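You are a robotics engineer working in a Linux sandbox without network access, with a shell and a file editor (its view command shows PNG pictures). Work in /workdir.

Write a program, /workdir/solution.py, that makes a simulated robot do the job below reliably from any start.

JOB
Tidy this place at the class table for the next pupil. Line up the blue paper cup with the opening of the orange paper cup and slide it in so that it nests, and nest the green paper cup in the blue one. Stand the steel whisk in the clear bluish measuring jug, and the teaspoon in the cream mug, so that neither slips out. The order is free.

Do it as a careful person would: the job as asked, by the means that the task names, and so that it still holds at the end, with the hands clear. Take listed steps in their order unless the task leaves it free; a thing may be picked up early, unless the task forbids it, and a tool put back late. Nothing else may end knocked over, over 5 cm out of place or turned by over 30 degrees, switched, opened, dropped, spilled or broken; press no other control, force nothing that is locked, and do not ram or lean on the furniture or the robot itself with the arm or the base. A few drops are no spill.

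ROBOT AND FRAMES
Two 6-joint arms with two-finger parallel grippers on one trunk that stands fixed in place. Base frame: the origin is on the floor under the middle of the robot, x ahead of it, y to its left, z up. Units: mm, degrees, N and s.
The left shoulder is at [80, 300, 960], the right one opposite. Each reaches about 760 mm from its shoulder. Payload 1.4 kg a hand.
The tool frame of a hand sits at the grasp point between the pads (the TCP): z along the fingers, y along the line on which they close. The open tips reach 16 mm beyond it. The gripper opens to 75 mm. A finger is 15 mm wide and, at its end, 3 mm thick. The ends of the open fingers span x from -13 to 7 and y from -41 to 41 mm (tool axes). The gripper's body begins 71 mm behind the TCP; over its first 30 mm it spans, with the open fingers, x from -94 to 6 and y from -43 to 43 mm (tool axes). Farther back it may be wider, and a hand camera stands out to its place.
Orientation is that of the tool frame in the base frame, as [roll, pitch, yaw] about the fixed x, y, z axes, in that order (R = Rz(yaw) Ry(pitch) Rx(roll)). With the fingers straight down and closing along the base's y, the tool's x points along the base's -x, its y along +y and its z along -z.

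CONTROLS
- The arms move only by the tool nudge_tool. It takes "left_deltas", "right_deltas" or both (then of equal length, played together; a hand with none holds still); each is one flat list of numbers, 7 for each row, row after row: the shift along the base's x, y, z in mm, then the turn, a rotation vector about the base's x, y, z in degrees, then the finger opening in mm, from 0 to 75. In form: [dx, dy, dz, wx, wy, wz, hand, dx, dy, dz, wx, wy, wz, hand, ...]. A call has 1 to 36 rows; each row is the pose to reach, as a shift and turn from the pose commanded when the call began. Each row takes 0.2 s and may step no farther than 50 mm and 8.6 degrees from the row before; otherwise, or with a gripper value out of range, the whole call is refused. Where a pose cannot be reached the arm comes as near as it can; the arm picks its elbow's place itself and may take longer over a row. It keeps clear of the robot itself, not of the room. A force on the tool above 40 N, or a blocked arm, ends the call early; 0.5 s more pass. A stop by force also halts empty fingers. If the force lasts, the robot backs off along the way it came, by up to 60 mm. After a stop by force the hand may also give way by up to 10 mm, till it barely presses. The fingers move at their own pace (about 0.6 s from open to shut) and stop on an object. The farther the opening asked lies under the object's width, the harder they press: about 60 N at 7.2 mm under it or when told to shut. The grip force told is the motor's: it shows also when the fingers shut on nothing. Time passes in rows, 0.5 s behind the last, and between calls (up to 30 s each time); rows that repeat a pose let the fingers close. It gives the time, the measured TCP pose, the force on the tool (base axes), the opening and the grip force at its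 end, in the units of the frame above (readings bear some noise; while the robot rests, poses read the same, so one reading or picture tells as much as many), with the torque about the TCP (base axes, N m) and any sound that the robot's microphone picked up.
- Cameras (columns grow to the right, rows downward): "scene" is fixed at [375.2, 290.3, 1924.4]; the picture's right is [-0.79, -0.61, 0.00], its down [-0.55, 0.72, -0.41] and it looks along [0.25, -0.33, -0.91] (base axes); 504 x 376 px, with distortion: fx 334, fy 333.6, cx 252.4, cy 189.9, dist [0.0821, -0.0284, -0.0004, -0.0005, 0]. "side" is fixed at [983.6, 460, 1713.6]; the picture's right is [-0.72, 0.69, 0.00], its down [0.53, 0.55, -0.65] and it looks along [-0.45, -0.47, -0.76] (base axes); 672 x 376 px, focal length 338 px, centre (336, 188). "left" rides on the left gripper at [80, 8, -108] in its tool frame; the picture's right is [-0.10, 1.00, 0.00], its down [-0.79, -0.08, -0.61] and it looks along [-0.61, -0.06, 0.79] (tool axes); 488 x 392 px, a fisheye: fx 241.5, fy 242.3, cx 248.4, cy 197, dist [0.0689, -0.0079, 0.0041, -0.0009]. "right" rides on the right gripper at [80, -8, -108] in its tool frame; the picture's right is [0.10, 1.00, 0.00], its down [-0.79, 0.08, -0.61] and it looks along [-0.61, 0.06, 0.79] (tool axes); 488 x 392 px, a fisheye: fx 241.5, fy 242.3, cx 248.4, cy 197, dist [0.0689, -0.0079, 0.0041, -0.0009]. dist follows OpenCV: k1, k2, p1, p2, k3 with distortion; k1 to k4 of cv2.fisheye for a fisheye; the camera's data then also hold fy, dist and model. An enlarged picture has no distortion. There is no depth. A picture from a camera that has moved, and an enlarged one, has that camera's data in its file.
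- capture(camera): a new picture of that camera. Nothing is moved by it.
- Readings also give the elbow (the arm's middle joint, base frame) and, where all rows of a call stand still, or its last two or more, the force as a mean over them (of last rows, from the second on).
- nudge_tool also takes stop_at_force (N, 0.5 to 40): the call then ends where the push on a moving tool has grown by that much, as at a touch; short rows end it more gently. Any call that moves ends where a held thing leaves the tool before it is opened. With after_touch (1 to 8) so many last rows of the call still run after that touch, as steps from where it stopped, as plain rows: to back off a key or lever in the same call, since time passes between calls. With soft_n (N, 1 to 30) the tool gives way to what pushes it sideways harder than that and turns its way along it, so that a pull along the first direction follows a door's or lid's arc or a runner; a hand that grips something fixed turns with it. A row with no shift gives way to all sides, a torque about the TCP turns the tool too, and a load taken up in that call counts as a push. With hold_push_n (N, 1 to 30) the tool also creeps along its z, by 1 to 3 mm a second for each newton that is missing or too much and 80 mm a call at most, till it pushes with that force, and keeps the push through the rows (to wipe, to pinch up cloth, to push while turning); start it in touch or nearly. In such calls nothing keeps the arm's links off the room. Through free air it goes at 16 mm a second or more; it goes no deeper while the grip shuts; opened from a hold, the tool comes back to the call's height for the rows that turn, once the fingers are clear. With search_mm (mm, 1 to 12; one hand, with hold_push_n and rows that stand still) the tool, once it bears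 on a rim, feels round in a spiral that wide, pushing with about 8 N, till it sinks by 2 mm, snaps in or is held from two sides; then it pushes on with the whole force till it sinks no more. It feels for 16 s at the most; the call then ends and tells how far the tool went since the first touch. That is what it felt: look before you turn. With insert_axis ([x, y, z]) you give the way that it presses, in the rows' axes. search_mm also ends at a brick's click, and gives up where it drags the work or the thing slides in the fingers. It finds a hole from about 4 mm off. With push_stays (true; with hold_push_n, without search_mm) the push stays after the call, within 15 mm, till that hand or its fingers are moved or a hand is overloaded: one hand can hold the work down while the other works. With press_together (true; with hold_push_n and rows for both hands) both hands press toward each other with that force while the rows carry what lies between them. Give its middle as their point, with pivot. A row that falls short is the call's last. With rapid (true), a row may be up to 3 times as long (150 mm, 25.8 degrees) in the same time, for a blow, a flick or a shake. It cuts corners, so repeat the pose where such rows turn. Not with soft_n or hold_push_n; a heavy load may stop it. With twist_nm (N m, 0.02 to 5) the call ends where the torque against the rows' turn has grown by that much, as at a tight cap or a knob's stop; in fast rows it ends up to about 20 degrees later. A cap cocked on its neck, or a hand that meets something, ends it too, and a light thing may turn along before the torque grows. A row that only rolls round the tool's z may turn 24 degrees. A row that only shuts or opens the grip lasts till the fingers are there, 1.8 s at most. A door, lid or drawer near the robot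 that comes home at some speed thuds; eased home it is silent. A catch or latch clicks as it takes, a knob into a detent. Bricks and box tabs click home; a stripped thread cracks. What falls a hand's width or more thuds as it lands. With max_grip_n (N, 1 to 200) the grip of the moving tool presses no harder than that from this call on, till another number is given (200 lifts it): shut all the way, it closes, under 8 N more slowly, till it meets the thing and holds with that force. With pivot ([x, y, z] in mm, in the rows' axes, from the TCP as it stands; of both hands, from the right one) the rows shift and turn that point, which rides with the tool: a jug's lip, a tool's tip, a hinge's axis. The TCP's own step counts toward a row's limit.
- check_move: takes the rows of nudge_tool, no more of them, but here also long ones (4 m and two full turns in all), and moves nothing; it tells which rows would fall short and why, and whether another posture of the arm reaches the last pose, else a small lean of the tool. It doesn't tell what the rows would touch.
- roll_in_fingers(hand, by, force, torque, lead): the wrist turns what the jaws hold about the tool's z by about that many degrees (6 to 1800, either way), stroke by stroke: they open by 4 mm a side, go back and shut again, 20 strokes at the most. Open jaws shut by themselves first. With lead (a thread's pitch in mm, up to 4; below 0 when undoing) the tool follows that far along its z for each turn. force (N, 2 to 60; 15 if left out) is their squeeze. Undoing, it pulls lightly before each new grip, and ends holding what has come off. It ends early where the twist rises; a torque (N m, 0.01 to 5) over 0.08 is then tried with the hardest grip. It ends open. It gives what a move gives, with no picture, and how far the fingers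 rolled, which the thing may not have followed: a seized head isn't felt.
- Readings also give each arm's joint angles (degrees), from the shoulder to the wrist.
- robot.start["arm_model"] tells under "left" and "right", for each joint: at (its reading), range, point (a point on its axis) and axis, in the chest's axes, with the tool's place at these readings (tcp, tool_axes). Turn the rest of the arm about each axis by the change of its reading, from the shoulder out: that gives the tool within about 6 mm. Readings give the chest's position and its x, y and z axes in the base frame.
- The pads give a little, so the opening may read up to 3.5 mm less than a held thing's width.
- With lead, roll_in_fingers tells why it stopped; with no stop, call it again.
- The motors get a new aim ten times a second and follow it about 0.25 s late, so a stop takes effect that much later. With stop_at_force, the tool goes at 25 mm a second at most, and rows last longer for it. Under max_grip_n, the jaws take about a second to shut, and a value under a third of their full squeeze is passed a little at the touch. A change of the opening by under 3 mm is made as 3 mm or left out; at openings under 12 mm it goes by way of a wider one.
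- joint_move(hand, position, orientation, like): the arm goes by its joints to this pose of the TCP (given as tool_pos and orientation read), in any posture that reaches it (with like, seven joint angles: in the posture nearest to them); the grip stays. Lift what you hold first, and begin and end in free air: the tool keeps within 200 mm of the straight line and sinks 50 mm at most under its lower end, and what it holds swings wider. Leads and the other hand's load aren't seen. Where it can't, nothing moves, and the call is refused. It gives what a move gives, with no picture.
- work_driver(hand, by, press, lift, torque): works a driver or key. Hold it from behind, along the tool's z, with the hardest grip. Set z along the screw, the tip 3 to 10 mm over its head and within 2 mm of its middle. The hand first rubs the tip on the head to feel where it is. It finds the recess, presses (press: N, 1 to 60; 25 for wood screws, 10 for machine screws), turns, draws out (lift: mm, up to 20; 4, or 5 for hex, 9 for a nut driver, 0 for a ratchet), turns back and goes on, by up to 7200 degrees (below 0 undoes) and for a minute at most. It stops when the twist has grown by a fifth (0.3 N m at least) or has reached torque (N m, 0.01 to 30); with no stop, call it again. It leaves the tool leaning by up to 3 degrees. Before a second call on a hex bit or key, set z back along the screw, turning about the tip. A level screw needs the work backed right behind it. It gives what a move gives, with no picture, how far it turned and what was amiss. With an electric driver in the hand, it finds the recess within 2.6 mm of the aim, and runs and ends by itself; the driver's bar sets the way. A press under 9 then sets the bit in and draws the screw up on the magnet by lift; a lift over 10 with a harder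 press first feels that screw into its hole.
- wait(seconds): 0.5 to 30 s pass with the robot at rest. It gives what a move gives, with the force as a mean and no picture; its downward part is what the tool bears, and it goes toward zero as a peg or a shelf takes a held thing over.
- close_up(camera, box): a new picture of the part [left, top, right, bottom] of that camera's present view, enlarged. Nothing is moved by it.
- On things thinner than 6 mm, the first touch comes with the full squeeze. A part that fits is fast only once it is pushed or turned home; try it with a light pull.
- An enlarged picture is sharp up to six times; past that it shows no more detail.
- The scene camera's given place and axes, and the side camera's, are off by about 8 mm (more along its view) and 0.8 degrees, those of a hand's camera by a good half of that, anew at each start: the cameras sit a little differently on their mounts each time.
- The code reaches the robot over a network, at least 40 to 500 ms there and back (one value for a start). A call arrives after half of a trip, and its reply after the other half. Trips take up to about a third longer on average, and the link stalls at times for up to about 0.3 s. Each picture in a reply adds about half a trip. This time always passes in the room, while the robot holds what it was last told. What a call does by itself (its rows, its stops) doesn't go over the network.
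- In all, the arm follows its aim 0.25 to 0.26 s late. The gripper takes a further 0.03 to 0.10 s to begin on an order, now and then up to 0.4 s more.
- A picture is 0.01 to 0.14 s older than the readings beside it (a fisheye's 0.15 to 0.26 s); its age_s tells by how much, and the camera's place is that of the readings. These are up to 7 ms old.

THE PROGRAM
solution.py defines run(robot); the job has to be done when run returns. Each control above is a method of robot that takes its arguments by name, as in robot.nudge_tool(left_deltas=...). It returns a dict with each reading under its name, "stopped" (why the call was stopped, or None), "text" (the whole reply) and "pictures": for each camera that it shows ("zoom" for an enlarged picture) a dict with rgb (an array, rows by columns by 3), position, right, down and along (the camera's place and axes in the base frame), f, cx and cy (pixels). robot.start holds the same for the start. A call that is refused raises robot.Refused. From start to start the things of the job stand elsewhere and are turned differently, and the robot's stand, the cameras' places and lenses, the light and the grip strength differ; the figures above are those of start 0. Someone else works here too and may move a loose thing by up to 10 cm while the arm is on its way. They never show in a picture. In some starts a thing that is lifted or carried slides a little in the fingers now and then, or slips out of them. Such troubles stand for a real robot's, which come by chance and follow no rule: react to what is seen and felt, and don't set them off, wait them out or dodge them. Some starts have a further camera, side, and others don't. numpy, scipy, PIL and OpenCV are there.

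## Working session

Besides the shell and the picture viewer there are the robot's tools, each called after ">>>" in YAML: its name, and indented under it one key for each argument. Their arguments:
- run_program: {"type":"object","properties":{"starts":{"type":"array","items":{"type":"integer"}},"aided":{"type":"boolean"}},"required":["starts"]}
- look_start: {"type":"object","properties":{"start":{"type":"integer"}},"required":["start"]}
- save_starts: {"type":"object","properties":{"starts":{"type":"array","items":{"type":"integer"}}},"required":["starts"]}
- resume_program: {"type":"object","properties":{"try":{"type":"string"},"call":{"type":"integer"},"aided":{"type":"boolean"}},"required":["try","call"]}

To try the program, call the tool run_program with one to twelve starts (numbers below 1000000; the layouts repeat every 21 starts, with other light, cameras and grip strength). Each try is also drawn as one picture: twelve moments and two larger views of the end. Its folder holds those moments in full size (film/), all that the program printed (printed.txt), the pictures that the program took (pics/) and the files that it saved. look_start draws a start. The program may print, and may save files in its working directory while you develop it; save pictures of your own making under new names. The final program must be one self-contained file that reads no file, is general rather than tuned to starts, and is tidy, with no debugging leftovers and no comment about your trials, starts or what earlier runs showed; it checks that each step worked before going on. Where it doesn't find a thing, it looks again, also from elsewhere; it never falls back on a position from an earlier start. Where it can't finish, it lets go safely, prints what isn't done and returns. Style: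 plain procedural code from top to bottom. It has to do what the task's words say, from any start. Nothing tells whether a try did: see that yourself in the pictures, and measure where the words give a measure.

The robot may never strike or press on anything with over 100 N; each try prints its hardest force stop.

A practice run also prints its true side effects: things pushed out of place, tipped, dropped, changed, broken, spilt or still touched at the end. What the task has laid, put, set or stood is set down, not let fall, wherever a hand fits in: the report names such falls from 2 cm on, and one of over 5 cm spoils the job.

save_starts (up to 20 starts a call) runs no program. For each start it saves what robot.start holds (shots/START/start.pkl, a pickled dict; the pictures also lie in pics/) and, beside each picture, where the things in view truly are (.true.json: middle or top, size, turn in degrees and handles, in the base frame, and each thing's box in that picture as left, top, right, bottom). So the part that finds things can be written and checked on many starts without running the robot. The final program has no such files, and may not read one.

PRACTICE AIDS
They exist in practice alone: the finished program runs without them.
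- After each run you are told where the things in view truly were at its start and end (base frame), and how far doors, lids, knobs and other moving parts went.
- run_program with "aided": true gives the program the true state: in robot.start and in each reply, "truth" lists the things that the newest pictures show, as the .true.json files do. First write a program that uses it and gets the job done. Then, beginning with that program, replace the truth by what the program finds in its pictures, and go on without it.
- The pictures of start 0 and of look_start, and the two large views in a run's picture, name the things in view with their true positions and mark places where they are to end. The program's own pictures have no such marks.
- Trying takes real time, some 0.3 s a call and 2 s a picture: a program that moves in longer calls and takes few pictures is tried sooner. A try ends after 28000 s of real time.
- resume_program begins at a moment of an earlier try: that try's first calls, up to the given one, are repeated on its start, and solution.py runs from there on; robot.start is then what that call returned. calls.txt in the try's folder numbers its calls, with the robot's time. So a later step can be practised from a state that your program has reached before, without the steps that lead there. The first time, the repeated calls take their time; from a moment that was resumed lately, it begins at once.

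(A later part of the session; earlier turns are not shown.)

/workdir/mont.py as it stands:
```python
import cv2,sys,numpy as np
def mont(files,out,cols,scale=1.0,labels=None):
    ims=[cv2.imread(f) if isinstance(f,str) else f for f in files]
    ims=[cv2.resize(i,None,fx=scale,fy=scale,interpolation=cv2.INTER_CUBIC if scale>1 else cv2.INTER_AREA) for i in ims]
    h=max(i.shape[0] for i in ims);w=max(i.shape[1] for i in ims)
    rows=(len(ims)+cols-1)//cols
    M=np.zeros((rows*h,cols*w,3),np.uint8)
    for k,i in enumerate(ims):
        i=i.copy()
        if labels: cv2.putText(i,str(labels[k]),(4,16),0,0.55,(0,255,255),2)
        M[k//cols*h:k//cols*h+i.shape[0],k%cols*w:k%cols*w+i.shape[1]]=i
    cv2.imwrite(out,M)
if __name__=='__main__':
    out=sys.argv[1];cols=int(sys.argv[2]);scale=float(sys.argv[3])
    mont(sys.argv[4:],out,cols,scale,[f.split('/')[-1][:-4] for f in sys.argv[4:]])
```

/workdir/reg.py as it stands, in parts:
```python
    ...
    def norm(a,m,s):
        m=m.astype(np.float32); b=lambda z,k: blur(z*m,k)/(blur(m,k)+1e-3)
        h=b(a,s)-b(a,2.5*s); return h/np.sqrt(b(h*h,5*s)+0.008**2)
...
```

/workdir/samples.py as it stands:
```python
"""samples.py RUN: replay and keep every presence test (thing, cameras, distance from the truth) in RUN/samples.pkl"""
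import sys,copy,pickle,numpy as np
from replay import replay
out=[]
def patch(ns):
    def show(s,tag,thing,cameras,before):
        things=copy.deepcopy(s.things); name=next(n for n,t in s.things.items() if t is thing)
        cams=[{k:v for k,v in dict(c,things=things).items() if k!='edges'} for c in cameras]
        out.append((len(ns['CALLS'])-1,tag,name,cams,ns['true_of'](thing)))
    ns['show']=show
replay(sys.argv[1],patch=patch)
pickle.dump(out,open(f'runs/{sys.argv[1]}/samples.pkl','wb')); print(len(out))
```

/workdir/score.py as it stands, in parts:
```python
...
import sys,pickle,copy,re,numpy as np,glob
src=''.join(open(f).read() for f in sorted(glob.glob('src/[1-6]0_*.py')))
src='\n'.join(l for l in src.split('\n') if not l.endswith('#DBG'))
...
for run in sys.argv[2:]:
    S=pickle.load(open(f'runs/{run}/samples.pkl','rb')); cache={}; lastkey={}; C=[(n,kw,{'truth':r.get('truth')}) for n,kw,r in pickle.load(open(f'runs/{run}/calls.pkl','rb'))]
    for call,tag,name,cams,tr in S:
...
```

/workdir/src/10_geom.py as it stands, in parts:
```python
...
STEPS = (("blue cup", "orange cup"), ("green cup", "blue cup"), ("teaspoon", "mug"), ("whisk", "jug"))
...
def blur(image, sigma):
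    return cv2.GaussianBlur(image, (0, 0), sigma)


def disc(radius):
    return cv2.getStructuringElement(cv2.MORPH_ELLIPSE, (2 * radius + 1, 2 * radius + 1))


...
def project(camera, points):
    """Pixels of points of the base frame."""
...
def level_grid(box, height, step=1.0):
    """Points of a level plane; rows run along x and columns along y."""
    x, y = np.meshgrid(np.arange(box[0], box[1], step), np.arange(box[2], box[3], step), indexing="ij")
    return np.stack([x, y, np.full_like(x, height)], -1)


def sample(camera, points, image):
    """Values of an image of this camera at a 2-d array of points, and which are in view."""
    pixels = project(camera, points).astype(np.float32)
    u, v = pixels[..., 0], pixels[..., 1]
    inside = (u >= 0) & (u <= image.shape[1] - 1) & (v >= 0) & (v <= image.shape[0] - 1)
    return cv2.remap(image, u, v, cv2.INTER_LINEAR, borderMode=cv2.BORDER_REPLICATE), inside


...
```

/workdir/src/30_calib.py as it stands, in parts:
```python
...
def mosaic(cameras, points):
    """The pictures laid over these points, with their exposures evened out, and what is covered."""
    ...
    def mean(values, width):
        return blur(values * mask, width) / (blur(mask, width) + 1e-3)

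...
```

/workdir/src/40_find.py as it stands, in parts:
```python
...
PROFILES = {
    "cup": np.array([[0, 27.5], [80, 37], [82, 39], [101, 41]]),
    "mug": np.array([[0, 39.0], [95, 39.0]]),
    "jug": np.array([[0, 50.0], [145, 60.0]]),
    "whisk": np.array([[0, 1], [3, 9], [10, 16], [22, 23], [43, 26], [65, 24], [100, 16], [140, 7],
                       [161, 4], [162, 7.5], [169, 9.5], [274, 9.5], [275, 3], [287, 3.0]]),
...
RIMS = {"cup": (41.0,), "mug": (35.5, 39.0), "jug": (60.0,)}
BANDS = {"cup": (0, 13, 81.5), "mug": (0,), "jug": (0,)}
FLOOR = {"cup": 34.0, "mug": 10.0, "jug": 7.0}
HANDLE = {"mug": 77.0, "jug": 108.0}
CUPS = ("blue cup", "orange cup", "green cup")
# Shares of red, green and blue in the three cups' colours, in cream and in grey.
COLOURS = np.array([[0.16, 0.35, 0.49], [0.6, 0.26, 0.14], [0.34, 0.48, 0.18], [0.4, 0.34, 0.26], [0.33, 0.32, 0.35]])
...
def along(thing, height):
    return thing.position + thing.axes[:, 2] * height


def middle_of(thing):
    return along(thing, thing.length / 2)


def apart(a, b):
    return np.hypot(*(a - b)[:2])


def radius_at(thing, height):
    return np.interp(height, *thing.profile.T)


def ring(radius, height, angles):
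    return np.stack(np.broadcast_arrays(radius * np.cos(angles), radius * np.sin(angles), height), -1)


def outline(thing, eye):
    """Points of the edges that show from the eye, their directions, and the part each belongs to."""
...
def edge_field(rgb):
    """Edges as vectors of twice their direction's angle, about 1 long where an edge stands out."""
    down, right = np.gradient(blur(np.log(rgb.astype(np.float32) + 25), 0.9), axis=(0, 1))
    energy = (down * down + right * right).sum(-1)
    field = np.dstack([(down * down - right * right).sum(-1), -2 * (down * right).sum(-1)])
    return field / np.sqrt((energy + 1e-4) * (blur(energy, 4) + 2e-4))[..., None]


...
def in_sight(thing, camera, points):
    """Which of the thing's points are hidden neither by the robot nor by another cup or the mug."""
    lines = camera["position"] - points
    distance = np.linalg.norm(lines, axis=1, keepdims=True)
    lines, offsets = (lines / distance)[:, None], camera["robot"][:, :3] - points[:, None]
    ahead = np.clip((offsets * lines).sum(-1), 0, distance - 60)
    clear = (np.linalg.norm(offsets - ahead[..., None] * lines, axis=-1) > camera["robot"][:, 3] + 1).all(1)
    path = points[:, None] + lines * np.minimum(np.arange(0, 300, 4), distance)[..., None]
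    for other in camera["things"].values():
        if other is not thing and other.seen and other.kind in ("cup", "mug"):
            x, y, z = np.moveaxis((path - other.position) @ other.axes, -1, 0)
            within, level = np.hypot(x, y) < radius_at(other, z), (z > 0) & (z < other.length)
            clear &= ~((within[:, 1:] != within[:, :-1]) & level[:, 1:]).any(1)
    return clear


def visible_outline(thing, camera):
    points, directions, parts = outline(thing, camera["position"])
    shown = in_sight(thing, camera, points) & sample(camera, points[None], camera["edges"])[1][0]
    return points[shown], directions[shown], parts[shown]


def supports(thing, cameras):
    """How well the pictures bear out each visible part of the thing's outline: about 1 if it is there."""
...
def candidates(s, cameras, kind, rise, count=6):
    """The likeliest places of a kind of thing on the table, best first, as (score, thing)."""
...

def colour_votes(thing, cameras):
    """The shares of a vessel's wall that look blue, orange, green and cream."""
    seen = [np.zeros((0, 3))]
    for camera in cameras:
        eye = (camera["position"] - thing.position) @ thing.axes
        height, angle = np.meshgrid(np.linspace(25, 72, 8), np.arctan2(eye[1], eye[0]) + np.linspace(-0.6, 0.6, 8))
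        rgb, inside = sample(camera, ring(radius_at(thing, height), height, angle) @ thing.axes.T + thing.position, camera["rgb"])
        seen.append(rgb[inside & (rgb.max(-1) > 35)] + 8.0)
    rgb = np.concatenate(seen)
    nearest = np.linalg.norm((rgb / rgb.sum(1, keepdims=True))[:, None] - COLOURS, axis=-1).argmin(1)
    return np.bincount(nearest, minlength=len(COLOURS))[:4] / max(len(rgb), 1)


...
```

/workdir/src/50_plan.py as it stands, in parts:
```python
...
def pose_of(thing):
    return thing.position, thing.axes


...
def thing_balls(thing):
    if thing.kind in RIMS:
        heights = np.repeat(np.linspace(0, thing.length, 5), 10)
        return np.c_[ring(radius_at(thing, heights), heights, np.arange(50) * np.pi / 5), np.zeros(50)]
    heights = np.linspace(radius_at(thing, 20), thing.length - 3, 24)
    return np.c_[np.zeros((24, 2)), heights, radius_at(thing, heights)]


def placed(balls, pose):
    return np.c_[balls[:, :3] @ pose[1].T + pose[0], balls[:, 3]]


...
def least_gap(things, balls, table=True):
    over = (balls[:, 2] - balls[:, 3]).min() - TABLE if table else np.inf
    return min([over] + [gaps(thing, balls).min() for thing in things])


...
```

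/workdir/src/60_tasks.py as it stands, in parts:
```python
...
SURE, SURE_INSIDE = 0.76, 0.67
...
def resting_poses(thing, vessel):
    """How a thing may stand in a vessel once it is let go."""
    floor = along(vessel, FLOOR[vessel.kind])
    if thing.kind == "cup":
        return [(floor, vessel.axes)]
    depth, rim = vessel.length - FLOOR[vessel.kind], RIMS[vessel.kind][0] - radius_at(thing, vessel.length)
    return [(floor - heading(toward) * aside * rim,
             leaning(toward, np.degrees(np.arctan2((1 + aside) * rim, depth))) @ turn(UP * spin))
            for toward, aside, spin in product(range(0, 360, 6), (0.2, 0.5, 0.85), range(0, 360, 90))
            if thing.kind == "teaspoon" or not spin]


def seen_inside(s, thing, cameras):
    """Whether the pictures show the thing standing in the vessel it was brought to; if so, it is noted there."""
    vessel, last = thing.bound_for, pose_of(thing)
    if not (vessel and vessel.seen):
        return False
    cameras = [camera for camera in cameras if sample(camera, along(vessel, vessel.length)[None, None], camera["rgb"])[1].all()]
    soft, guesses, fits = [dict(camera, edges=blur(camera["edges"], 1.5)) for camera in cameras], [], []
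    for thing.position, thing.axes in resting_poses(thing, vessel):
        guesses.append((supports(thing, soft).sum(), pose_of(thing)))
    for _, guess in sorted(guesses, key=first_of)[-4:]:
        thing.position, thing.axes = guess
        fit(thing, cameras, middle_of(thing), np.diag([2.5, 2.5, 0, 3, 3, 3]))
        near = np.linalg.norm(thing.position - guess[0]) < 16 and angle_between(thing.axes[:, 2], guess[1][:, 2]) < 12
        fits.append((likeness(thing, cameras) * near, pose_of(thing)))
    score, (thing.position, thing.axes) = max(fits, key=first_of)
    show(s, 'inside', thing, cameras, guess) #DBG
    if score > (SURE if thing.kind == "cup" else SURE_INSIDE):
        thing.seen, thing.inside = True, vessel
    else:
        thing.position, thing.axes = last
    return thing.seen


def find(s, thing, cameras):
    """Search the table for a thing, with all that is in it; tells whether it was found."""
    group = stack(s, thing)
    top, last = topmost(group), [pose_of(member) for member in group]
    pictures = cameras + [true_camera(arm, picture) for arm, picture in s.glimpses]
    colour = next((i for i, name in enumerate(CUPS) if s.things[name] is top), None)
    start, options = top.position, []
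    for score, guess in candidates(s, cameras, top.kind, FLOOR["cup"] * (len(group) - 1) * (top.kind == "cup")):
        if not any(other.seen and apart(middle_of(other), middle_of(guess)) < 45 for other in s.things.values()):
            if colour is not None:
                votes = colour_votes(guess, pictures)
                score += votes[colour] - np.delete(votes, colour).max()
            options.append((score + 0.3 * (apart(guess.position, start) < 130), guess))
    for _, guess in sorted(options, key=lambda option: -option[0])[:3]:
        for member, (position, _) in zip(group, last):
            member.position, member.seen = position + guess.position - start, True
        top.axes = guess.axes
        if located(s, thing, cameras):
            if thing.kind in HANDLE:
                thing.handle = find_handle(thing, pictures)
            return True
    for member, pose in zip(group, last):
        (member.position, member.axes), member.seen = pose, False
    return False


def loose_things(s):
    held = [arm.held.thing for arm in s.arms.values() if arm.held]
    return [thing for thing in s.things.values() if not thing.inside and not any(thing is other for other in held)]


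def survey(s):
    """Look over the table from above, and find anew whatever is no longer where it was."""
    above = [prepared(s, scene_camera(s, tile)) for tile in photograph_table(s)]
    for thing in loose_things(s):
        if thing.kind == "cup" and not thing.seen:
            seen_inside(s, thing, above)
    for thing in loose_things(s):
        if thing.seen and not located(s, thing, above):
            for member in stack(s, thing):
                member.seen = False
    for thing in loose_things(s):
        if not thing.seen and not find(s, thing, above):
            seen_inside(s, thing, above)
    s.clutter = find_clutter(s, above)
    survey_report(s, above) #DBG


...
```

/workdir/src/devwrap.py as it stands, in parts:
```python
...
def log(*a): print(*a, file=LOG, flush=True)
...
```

```bash
cd /workdir; export OMP_NUM_THREADS=1; (for r in 2 4; do python samples.py 020_start$r 2>&1 | tail -1; done) & (for r in 8 9; do python samples.py 020_start$r 2>&1 | tail -1; done); wait; grep -h 'inside teaspoon' runs/020_start*/log.txt | cut -c1-150; ls runs/020_start{2,12}/*inside*; du -sh runs/020_start2/samples.pkl; df -h /workdir | tail -1
```

```text
65
71
59
70
 [56] c438 inside teaspoon mv [ 1.8 -1.   3. ] 8.4d L0.55 [1.2] [1.2 1.3 0.1 0.2 0.6 0.4 0.6] T[1 8 4] z925 t78/36
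 [51] c399 inside teaspoon mv [-5.1  4.8 -1. ] 7.0d L0.52 [0.2 0.6 0.2] [1.1 0.  1.  1.5 1.1 0.2 1.5] T[ 0 -6  3] z927 t105/19
 [21] c187 inside teaspoon mv [-0.3 -0.6 -0.1] 2.1d L0.57 [] [ 1.5  1.4  1.5  1.5  0.1 -0.1  0.3] T[-42  18   7] z925 t109/36
 [30] c255 inside teaspoon mv [ 2.7  0.1 -0.1] 2.5d L0.74 [1.5 1.3 1.5 1.5] [ 1.5  1.4  1.5  1.5  0.1 -0.1  0.1] T[-42  18   7] z925 t109/36
 [27] c212 inside teaspoon mv [ 1.9 -2.1 -3.7] 0.6d L1.19 [1.5] [1.5 1.5 1.5 0.6 1.1 1.2 1. ] T[7 1 4] z919 t62/35
 [27] c209 inside teaspoon mv [-0.7 -2.2 -2.5] 2.0d L0.78 [1.5 1.4 0.8] [0.6 1.5 0.4 0.2 1.2 0.9 0.7] T[2 2 1] z923 t116/25
 [24] c181 inside teaspoon mv [ 0.8 -2.2 -0.6] 2.6d L1.24 [1.4] [1.3 1.5 1.2 1.4 0.8] T[-6 -4  1] z922 t67/27
runs/020_start12/look08_inside.jpg
runs/020_start12/look16_inside.jpg
runs/020_start12/look42_inside.jpg
runs/020_start12/look56_inside.jpg
runs/020_start2/look08_inside.jpg
runs/020_start2/look21_inside.jpg
runs/020_start2/look29_inside.jpg
runs/020_start2/look30_inside.jpg
60M	runs/020_start2/samples.pkl
/dev/vda        252G  5.0G   77G   7% /
```

```bash
cd /workdir; export OMP_NUM_THREADS=1; cat > tin2.py <<'EOF'
import sys,pickle,glob,copy,numpy as np,time
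exec('\n'.join(l for l in ''.join(open(f).read() for f in sorted(glob.glob('src/[1-6]0_*.py'))).split('\n') if not l.endswith('#DBG')))
from mont import mont
ims=[]
for run in sys.argv[1:]:
    S=pickle.load(open(f'runs/{run}/samples.pkl','rb'))
    call,tag,name,cams,tr=next(x for x in S if x[1]=='inside' and x[2]=='teaspoon')
    th=cams[0]['things'][name]; v=cams[0]['things']['mug']
    for c in cams:
        c=dict(c,edges=edge_field(c['rgb']))
        px=project(c,np.array([along(v,h) for h in (40,150)])); m=px.mean(0); r=np.linalg.norm(project(c,along(v,95)+c['axes'][:,0]*70)-project(c,along(v,95)))
        k=150/r; M=np.array([[k,0,150-k*m[0]],[0,k,150-k*m[1]]]); im=cv2.warpAffine(np.ascontiguousarray(c['rgb'][...,::-1]),M,(300,300),flags=cv2.INTER_CUBIC)
        for u,w in project(c,visible_outline(th,c)[0])@M[:,:2].T+M[:,2]: cv2.circle(im,(int(u),int(w)),1,(0,255,0),-1)
        ims.append(im)
mont(ims,'v/a.jpg',4)
EOF
python tin2.py 020_start{2,12,19,4,8,9}
```

```text
(no output)
```

View /workdir/v/a.jpg

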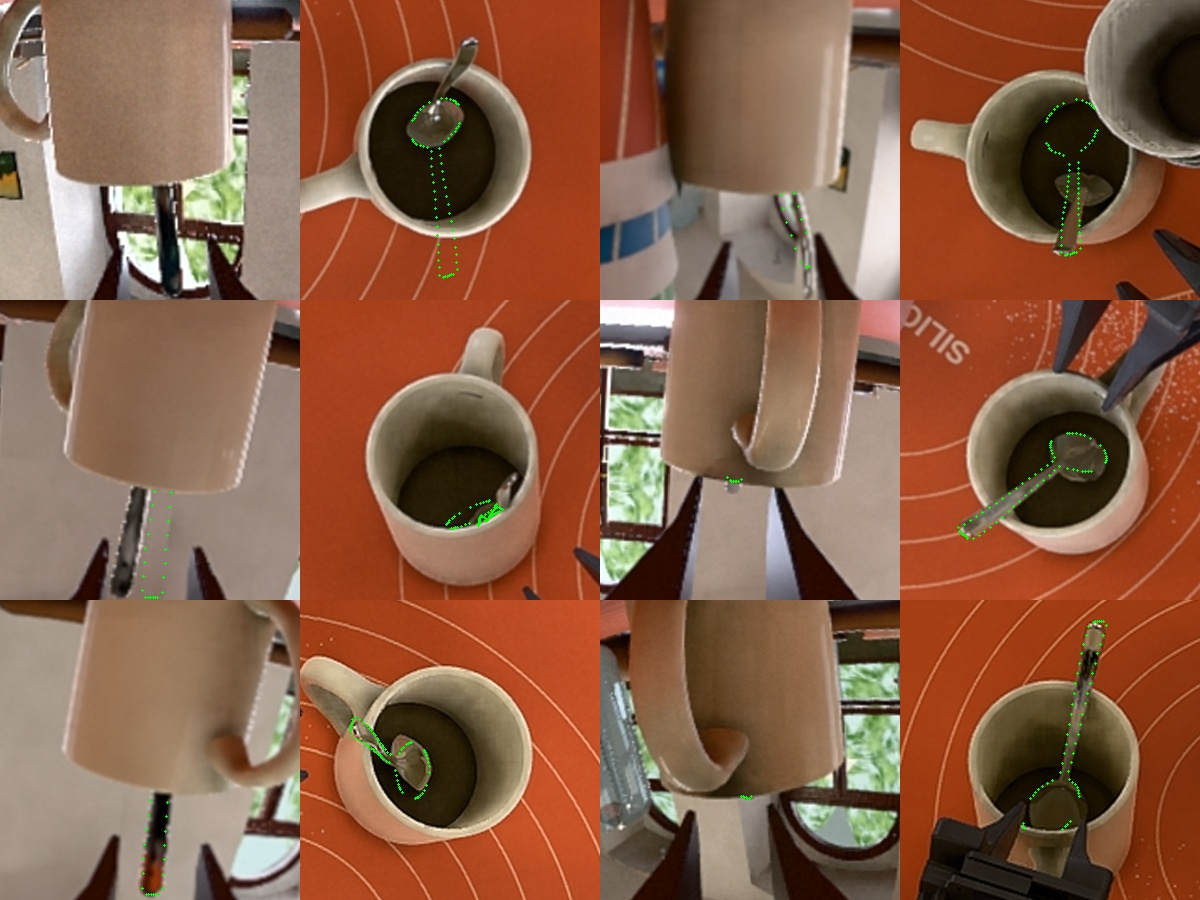

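```bash
cd /workdir; cp -r src src_bak3; python - <<'EOF'
import re
def sub(f,a,b):
    t=open(f).read(); assert t.count(a)==1,(f,a,t.count(a)); open(f,'w').write(t.replace(a,b))
F='src/40_find.py'
sub(F,'''FLOOR = {"cup": 34.0''','''# The things that hide what lies behind them, and from which height on.
OPAQUE = {"cup": 0, "mug": 0, "whisk": 162}
FLOOR = {"cup": 34.0''')
sub(F,'''    """Which of the thing's points are hidden neither by the robot nor by another cup or the mug."""''','''    """Which of the thing's points are hidden neither by the robot nor by another thing."""''')
sub(F,'''other.kind in ("cup", "mug"):''','''other.kind in OPAQUE:''')
sub(F,'''(z > 0) & (z < other.length)''','''(z > OPAQUE[other.kind]) & (z < other.length)''')
sub(F,'''def colour_votes(thing, cameras):
    """The shares of a vessel's wall that look blue, orange, green and cream."""''','''def colour_lead(s, cup, place, cameras, low, high):
    """By what share the cup's own colour leads on the wall of a cup at this place, between two heights."""''')
sub(F,'''        eye = (camera["position"] - thing.position) @ thing.axes
        height, angle = np.meshgrid(np.linspace(25, 72, 8), np.arctan2(eye[1], eye[0]) + np.linspace(-0.6, 0.6, 8))
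        rgb, inside = sample(camera, ring(radius_at(thing, height), height, angle) @ thing.axes.T + thing.position, camera["rgb"])
''','''        eye = (camera["position"] - place.position) @ place.axes
        height, angle = np.meshgrid(np.linspace(low, high, 8), np.arctan2(eye[1], eye[0]) + np.linspace(-0.6, 0.6, 8))
        wall = ring(radius_at(place, height), height, angle) @ place.axes.T + place.position
        rgb, inside = sample(camera, wall, camera["rgb"])
''')
sub(F,'''    return np.bincount(nearest, minlength=len(COLOURS))[:4] / max(len(rgb), 1)
''','''    votes = np.bincount(nearest, minlength=len(COLOURS))[:4] / max(len(rgb), 1)
    own = [s.things[name] is cup for name in CUPS].index(True)
    return votes[own] - np.delete(votes, own).max()
''')
T='src/60_tasks.py'
sub(T,'''    colour = next((i for i, name in enumerate(CUPS) if s.things[name] is top), None)
    start, options = top.position, []
    for score, guess in candidates(s, cameras, top.kind, FLOOR["cup"] * (len(group) - 1) * (top.kind == "cup")):
        if not any(other.seen and apart(middle_of(other), middle_of(guess)) < 45 for other in s.things.values()):
            if colour is not None:
                votes = colour_votes(guess, pictures)
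                score += votes[colour] - np.delete(votes, colour).max()
            options.append((score + 0.3 * (apart(guess.position, start) < 130), guess))
''','''    start, options = top.position, []
    for score, guess in candidates(s, cameras, top.kind, FLOOR["cup"] * (len(group) - 1) * (top.kind == "cup")):
        if possible(s, guess, cameras[0]):
            score += colour_lead(s, top, guess, pictures, 25, 72) if top.kind == "cup" else 0
            options.append((score + 0.3 * (apart(guess.position, start) < 130), guess))
''')
sub(T,'''def find(s, thing, cameras):''','''def possible(s, guess, camera):
    """Whether a thing could be seen at this place: no other thing is there, or hides much of it."""
    others = [other for other in s.things.values() if other.seen]
    return (all(apart(middle_of(other), middle_of(guess)) > 45 for other in others)
            and least_gap(others, placed(thing_balls(guess), pose_of(guess)), table=False) > -8
            and in_sight(guess, camera, outline(guess, camera["position"])[0]).mean() > 0.66)


def find(s, thing, cameras):''')
sub(T,'''product(range(0, 360, 6), (0.2, 0.5, 0.85), range(0, 360, 90))''','''product(range(0, 360, 6), (-0.45, -0.15, 0.2, 0.5, 0.85), range(0, 360, 90))''')
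sub(T,'''        guesses.append((supports(thing, soft).sum(), pose_of(thing)))
    for _, guess in sorted(guesses, key=first_of)[-4:]:''','''        guesses.append((supports(thing, soft).sum(), pose_of(thing)))
    for _, guess in sorted(guesses, key=first_of)[-6:]:''')
sub(T,'''    if score > (SURE if thing.kind == "cup" else SURE_INSIDE):
        thing.seen, thing.inside = True, vessel
    else:
        thing.position, thing.axes = last
''','''    if thing.kind != "cup":
        thing.seen = score > SURE_INSIDE
    elif score > SURE and colour_lead(s, thing, thing, cameras[:1], 70, 79) > 0.3:
        thing.seen, (thing.position, thing.axes) = True, guess
    if thing.seen:
        thing.inside = vessel
    else:
        thing.position, thing.axes = last
''')
sub(T,'''    for thing in loose_things(s):
        if thing.kind == "cup" and not thing.seen:
            seen_inside(s, thing, above)
''','')
sub(T,'''        if not thing.seen and not find(s, thing, above):
''','''        if not thing.seen and not find(s, thing, above) and thing.kind != "cup":
''')
EOF
cat > tin3.py <<'EOF'
import sys,pickle,glob,copy,numpy as np,time
src='\n'.join(l for l in ''.join(open(f).read() for f in sorted(glob.glob('src/[1-6]0_*.py'))).split('\n') if not l.endswith('#DBG'))
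exec(src.replace('''    if thing.kind != "cup":
        thing.seen = score''','''    OUT.append(f"{score:.2f}"+(f"/c{colour_lead(s, thing, thing, cameras[:1], 70, 79):.2f}" if thing.kind=='cup' else ''))
    if thing.kind != "cup":
        thing.seen = score'''))
for run in sys.argv[1:]:
    S=pickle.load(open(f'runs/{run}/samples.pkl','rb')); done=set(); line=[]; t0=time.time(); released=set()
    for call,tag,name,cams,tr in S:
        T=cams[0]['things']; s=SimpleNamespace(things=T); jobs=[]
        if tag=='inside' and len(cams)==2: jobs=[(name,'rel')]; released.add(name)
        elif tag=='located' and len(cams)>2 and name=='jug':
            jobs=[(n,'top' if n in released else 'EMPTY') for n in ('teaspoon','whisk') if T[dict(STEPS)[n]].seen and (n in released or T[n].seen)]
        elif tag=='located' and len(cams)==2 and name in('blue cup',) and T[name].inside: jobs=[('green cup','EMPTY')] if 'green cup' not in released else []
        jobs=[j for j in jobs if j not in done]; done|=set(jobs)
        if jobs: cams=[dict(c,edges=edge_field(c['rgb'])) for c in cams]
        for n,kind in jobs:
            th=T[n]; keep=copy.copy(th.__dict__); th.profile=PROFILES[th.kind]; th.bound_for=T[dict(STEPS)[n]]; th.seen=False; OUT=[]
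            seen_inside(s,th,cams); th.__dict__.update(keep); line.append(f"{n[:2]}-{kind} {OUT[0] if OUT else '-'}")
    print(run,' | '.join(line),f'{time.time()-t0:.0f}s',flush=True)
EOF
export OMP_NUM_THREADS=1; python tin3.py 020_start{2,12,19} & python tin3.py 020_start{4,8,9}; wait
```

```text
020_start2 bl-rel 1.20/c0.78 | te-EMPTY 0.64 | wh-EMPTY 0.51 | gr-EMPTY 0.96/c-0.03 | te-rel 1.01 | te-top 0.99 | wh-rel 0.95 | wh-top 1.20 19s
020_start4 bl-rel 1.27/c0.73 | te-EMPTY 0.95 | wh-EMPTY 0.53 | gr-EMPTY 1.10/c0.00 | gr-rel 1.18/c0.69 | te-rel 1.19 | te-top 1.15 | wh-rel 0.53 | wh-top 1.38 28s
020_start12 bl-rel 1.24/c0.62 | te-EMPTY 1.23 | wh-EMPTY 0.53 | gr-EMPTY 0.61/c-0.86 | gr-rel 1.01/c0.34 | wh-rel 0.74 | wh-top 1.33 | te-rel 0.68 | te-top 1.39 16s
020_start8 bl-rel 1.13/c0.77 | te-EMPTY 1.41 | wh-EMPTY 0.62 | gr-EMPTY 1.14/c-0.47 | gr-rel 1.20/c0.75 | te-rel 1.09 | te-top 1.23 | wh-rel 1.10 | wh-top 1.32 20s
020_start19 bl-rel 1.22/c0.72 | te-EMPTY 0.95 | wh-EMPTY 0.60 | gr-EMPTY 0.99/c-0.24 | gr-rel 1.19/c0.62 | te-rel 1.14 | te-top 1.14 | wh-rel 0.94 | wh-top 0.91 15s
020_start9 bl-rel 1.13/c0.81 | te-EMPTY 0.93 | wh-EMPTY 0.50 | gr-EMPTY 0.55/c0.00 | gr-rel 1.27/c0.91 | te-rel 1.24 | te-top 1.26 | wh-rel 0.69 | wh-top 1.00 21s
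```

```bash
cd /workdir; export OMP_NUM_THREADS=1; cat > tin4.py <<'EOF'
import sys,pickle,glob,copy,numpy as np,time
from mont import mont
src='\n'.join(l for l in ''.join(open(f).read() for f in sorted(glob.glob('src/[1-6]0_*.py'))).split('\n') if not l.endswith('#DBG'))
exec(src.replace('''    if thing.kind != "cup":
        thing.seen = score''','''    SHOW(thing,vessel,cameras,score)
    if thing.kind != "cup":
        thing.seen = score'''))
ims=[]
def SHOW(th,v,cams,score):
    c=max(cams,key=lambda c:len(visible_outline(th,c)[0]))
    px=project(c,np.array([along(v,h) for h in (40,120)])); m=px.mean(0); r=np.linalg.norm(project(c,along(v,95)+c['axes'][:,0]*70)-project(c,along(v,95)))
    k=120/r; M=np.array([[k,0,120-k*m[0]],[0,k,120-k*m[1]]]); im=cv2.warpAffine(np.ascontiguousarray(c['rgb'][...,::-1]),M,(240,240),flags=cv2.INTER_CUBIC)
    for u,w in project(c,visible_outline(th,c)[0])@M[:,:2].T+M[:,2]: cv2.circle(im,(int(u),int(w)),1,(0,255,0),-1)
    cv2.putText(im,f'{score:.2f} n{len(supports(th,cams))}/{len(cams)}',(4,18),0,0.6,(255,255,255),2); ims.append(im)
for run in sys.argv[1:]:
    S=pickle.load(open(f'runs/{run}/samples.pkl','rb')); done=set(); released=set()
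    for call,tag,name,cams,tr in S:
        T=cams[0]['things']; s=SimpleNamespace(things=T); jobs=[]
        if tag=='inside' and len(cams)==2: released.add(name)
        elif tag=='located' and len(cams)>2 and name=='jug':
            jobs=[(n,'top' if n in released else 'EMPTY') for n in ('teaspoon',) if T[dict(STEPS)[n]].seen and (n in released or T[n].seen)]
        jobs=[j for j in jobs if j not in done]; done|=set(jobs)
        if jobs: cams=[dict(c,edges=edge_field(c['rgb'])) for c in cams]
        for n,kind in jobs:
            th=T[n]; th.bound_for=T[dict(STEPS)[n]]; th.seen=False
            seen_inside(s,th,cams)
mont(ims,'v/a.jpg',4)
EOF
python tin4.py 020_start{2,12,19,4,8,9}
```

```text
(no output)
```

View /workdir/v/a.jpg

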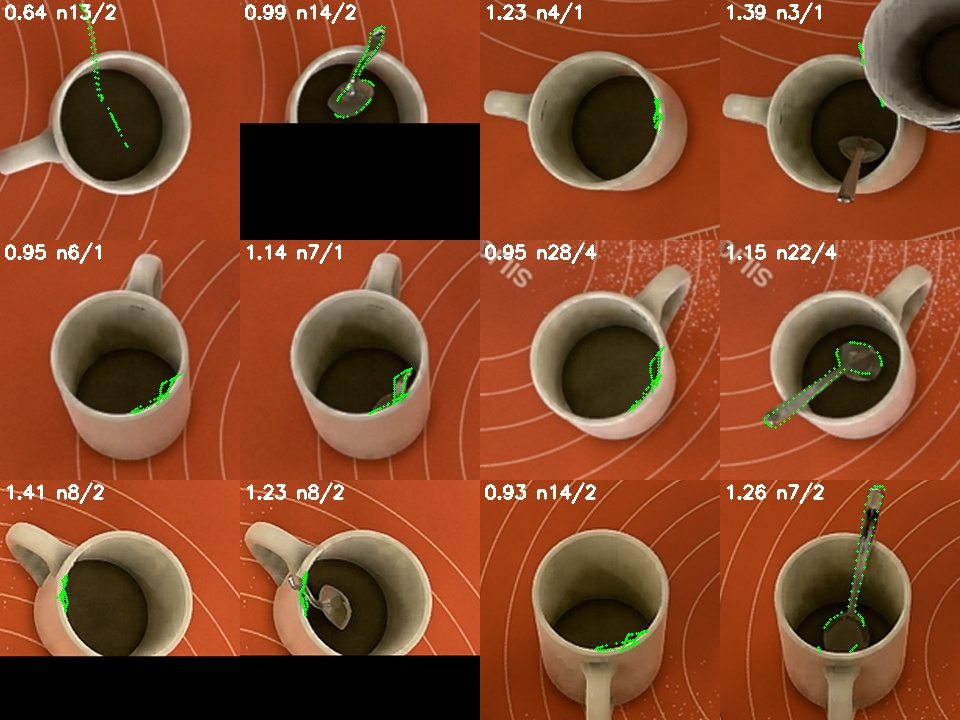

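```bash
cd /workdir; python - <<'EOF'
def sub(f,a,b):
    t=open(f).read(); assert t.count(a)==1,(f,a,t.count(a)); open(f,'w').write(t.replace(a,b))
T='src/60_tasks.py'
sub(T,'''def seen_inside(s, thing, cameras):''','''def without_rim(camera, vessel):
    """The picture with the edges of the vessel's rim blanked out."""
    rim = ring(np.mean(RIMS[vessel.kind]), vessel.length, np.arange(48) * np.pi / 24) + vessel.position
    width = int(9 * camera["f"] / np.linalg.norm(rim - camera["position"], axis=1).mean()) + 2
    mask = cv2.polylines(np.ones(camera["rgb"].shape[:2]), [np.int32(project(camera, rim).round())], True, 0, width)
    return dict(camera, edges=np.float32(camera["edges"] * mask[..., None]))


def seen_inside(s, thing, cameras):''')
sub(T,'''    cameras = [camera for camera in cameras if sample(camera, along(vessel, vessel.length)[None, None], camera["rgb"])[1].all()]
''','''    cameras = [camera if thing.kind == "cup" else without_rim(camera, vessel) for camera in cameras
               if sample(camera, along(vessel, vessel.length)[None, None], camera["rgb"])[1].all()]
''')
EOF
export OMP_NUM_THREADS=1; python tin3.py 020_start{2,12,19} 017_start1 & python tin3.py 020_start{4,8,9}; wait
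```

```text
020_start2 bl-rel 1.20/c0.78 | te-EMPTY 0.56 | wh-EMPTY 0.34 | gr-EMPTY 0.96/c-0.03 | te-rel 0.92 | te-top 0.84 | wh-rel 0.89 | wh-top 1.11 21s
020_start4 bl-rel 1.27/c0.73 | te-EMPTY 0.46 | wh-EMPTY 0.45 | gr-EMPTY 1.10/c0.00 | gr-rel 1.18/c0.69 | te-rel 1.04 | te-top 1.13 | wh-rel 0.50 | wh-top 0.49 32s
020_start12 bl-rel 1.24/c0.62 | te-EMPTY 0.42 | wh-EMPTY 0.39 | gr-EMPTY 0.61/c-0.86 | gr-rel 1.01/c0.34 | wh-rel 0.61 | wh-top 0.64 | te-rel 0.56 | te-top 0.52 17s
020_start8 bl-rel 1.13/c0.77 | te-EMPTY 0.55 | wh-EMPTY 0.64 | gr-EMPTY 1.14/c-0.47 | gr-rel 1.20/c0.75 | te-rel 0.62 | te-top 0.54 | wh-rel 1.04 | wh-top 1.21 20s
020_start19 bl-rel 1.22/c0.72 | te-EMPTY 0.34 | wh-EMPTY 0.47 | gr-EMPTY 0.99/c-0.24 | gr-rel 1.19/c0.62 | te-rel 0.55 | te-top 0.39 | wh-rel 0.85 | wh-top 1.01 16s
017_start1 bl-rel 1.12/c0.78 | te-EMPTY 0.41 | wh-EMPTY 0.53 | gr-EMPTY 0.47/c-1.00 | gr-rel 1.17/c0.59 | te-rel 1.15 | te-top 0.90 14s
020_start9 bl-rel 1.13/c0.81 | te-EMPTY 0.57 | wh-EMPTY 0.34 | gr-EMPTY 0.55/c0.00 | gr-rel 1.27/c0.91 | te-rel 0.80 | te-top 1.21 | wh-rel 0.58 | wh-top 0.49 20s
```

```bash
cd /workdir; export OMP_NUM_THREADS=1; cat > tin4.py <<'EOF'
import sys,pickle,glob,copy,numpy as np,time
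from mont import mont
src='\n'.join(l for l in ''.join(open(f).read() for f in sorted(glob.glob('src/[1-6]0_*.py'))).split('\n') if not l.endswith('#DBG'))
exec(src.replace('''    if thing.kind != "cup":
        thing.seen = score''','''    SHOW(thing,vessel,cameras,score)
    if thing.kind != "cup":
        thing.seen = score'''))
ims=[]; np.set_printoptions(precision=1,suppress=True,linewidth=200)
def SHOW(th,v,cams,score):
  print(run,th.kind,f'{score:.2f}',*[supports(th,[c]) for c in cams[:2]])
  for c in (cams if cams[0].get('model')=='fisheye' else [max(cams,key=lambda c:len(visible_outline(th,c)[0]))]):
    px=project(c,np.array([along(v,h) for h in (v.length*.5,v.length*1.5)])); m=px.mean(0); r=np.linalg.norm(project(c,along(v,v.length)+c['axes'][:,0]*th.length*.55)-project(c,along(v,v.length)))
    k=150/r; M=np.array([[k,0,150-k*m[0]],[0,k,150-k*m[1]]]); im=cv2.warpAffine(np.ascontiguousarray(c['rgb'][...,::-1]),M,(300,300),flags=cv2.INTER_CUBIC)
    for u,w in project(c,visible_outline(th,c)[0])@M[:,:2].T+M[:,2]: cv2.circle(im,(int(u),int(w)),1,(0,255,0),-1)
    cv2.putText(im,f'{score:.2f}',(4,18),0,0.6,(255,255,255),2); ims.append(im)
N=sys.argv[1]
for run in sys.argv[2:]:
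    S=pickle.load(open(f'runs/{run}/samples.pkl','rb')); done=set(); released=set()
    for call,tag,name,cams,tr in S:
        T=cams[0]['things']; s=SimpleNamespace(things=T); jobs=[]
        if tag=='inside' and len(cams)==2 and name==N: released.add(name); jobs=[(N,'rel')]
        elif tag=='located' and len(cams)>2 and name=='jug' and N in released: jobs=[(N,'top')]
        jobs=[j for j in jobs if j not in done]; done|=set(jobs)
        if jobs: cams=[dict(c,edges=edge_field(c['rgb'])) for c in cams]
        for n,kind in jobs:
            th=T[n]; th.bound_for=T[dict(STEPS)[n]]; th.seen=False
            seen_inside(s,th,cams)
mont(ims,'v/a.jpg',3)
EOF
python tin4.py whisk 020_start{4,12,9}
```

```text
020_start4 whisk 0.50 [1.  0.6 1.1 0.2 0.  0.2] [1.3 0.2 1.3 1.3]
020_start4 whisk 0.49 [0.1 0.9 0.7 0.8]
020_start12 whisk 0.61 [ 1.1  0.6  1.2  1.1  0.  -0.2] [0.8 0.9 1.  0.8]
020_start12 whisk 0.64 [1.  0.8 1.1 0.2] [1.  0.7 1.  0.2]
020_start9 whisk 0.58 [0.7 0.8 1.4 1.4 0.  0.2] [0.1 1.2 0.9 1. ]
020_start9 whisk 0.49 [0.7 0.4 0.7 0.1 0.7 0.8] [0.8 0.3 0.8 0.1 0.7 0.9]
```

View /workdir/v/a.jpg

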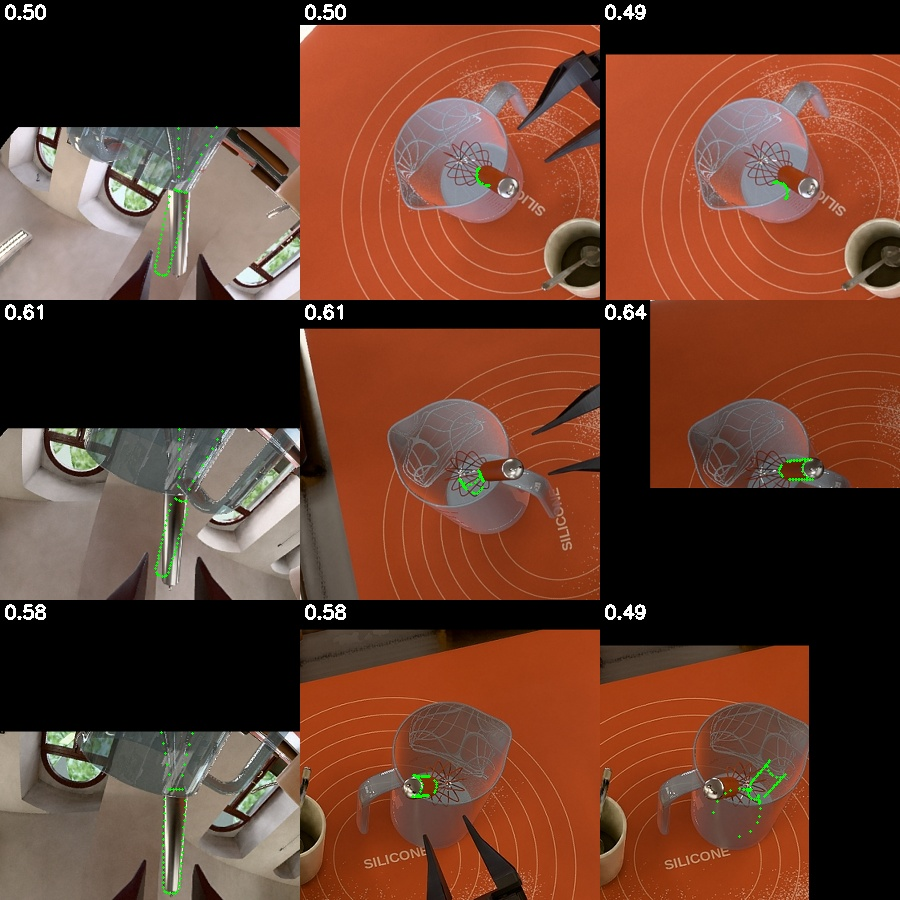

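```bash
cd /workdir; export OMP_NUM_THREADS=1; cat > tdiff.py <<'EOF'
import sys,pickle,glob,copy,numpy as np,time
exec('\n'.join(l for l in ''.join(open(f).read() for f in sorted(glob.glob('src/[1-6]0_*.py'))).split('\n') if not l.endswith('#DBG')))
def opening_view(vessel, cameras):
    reach = int(RIMS[vessel.kind][-1]) + 5
    grid = level_grid((-reach, reach + 1) * 2, vessel.length) + vessel.position
    return np.log(blur(mosaic(cameras, grid)[0], 0.8) + 25)
def area(empty,view,th):
    view = view - np.median(view - empty, (0, 1))
    change = np.maximum(view - cv2.dilate(empty, disc(1)), cv2.erode(empty, disc(1)) - view).max(-1)
    return ((change > th) * disc(len(view) // 2)).sum()
for run in sys.argv[1:]:
    S=pickle.load(open(f'runs/{run}/samples.pkl','rb'))
    for vn,un in (('mug','teaspoon'),('jug','whisk')):
        empty=None; rel=False; out=[]
        for call,tag,name,cams,tr in S:
            if tag=='inside' and name==un and len(cams)==2: rel=True
            if tag=='located' and name==vn and len(cams)>2:
                v=opening_view(cams[0]['things'][vn],cams)
                if empty is not None: out.append(('F' if rel else '')+'/'.join(str(area(empty,v,t)) for t in (0.15,0.25)))
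                if not rel: empty=v
        print(run[4:],vn,' '.join(out))
EOF
python tdiff.py 020_start{2,12,19,4,8,9} 017_start1
```

```text
start2 mug 0/0 0/0 0/0 F1155/721 F1160/716 F1112/708
start2 jug 0/0 0/0 0/0 0/0 0/0 F3305/2266
start12 mug 0/0 0/0 24/0 120/98 521/409 0/0 90/60 210/118 163/117 0/0 0/0 F1047/542
start12 jug 0/0 0/0 0/0 0/0 0/0 0/0 0/0 0/0 F2660/1819 F2676/1816 F2668/1816 F2657/1810
start19 mug 0/0 0/0 0/0 0/0 0/0 0/0 0/0 0/0 0/0 0/0 F166/149 F166/151 F165/148 F164/148
start19 jug 0/0 0/0 0/0 0/0 0/0 0/0 0/0 0/0 0/0 0/0 0/0 0/0 F2721/1462 F2713/1462
start4 mug 0/0 0/0 0/0 F1809/1245 F1874/1299
start4 jug 0/0 0/0 0/0 0/0 F2402/1325
start8 mug 0/0 0/0 0/0 F1108/752 F1090/754
start8 jug 0/0 0/0 0/0 0/0 F3362/2325
start9 mug 0/0 36/0 F1573/810 F1685/856
start9 jug 0/0 0/0 0/0 F2898/1528
start1 mug 0/0 36/0 0/0 0/0 F680/422 F697/422 F691/429 F698/426 F687/420 F698/424 F699/427 F682/425 F687/423 F687/423
start1 jug 0/0 0/0 0/0 0/0 0/0 0/0 0/0 0/0 0/0 0/0 0/0 0/0 0/0 0/0
```

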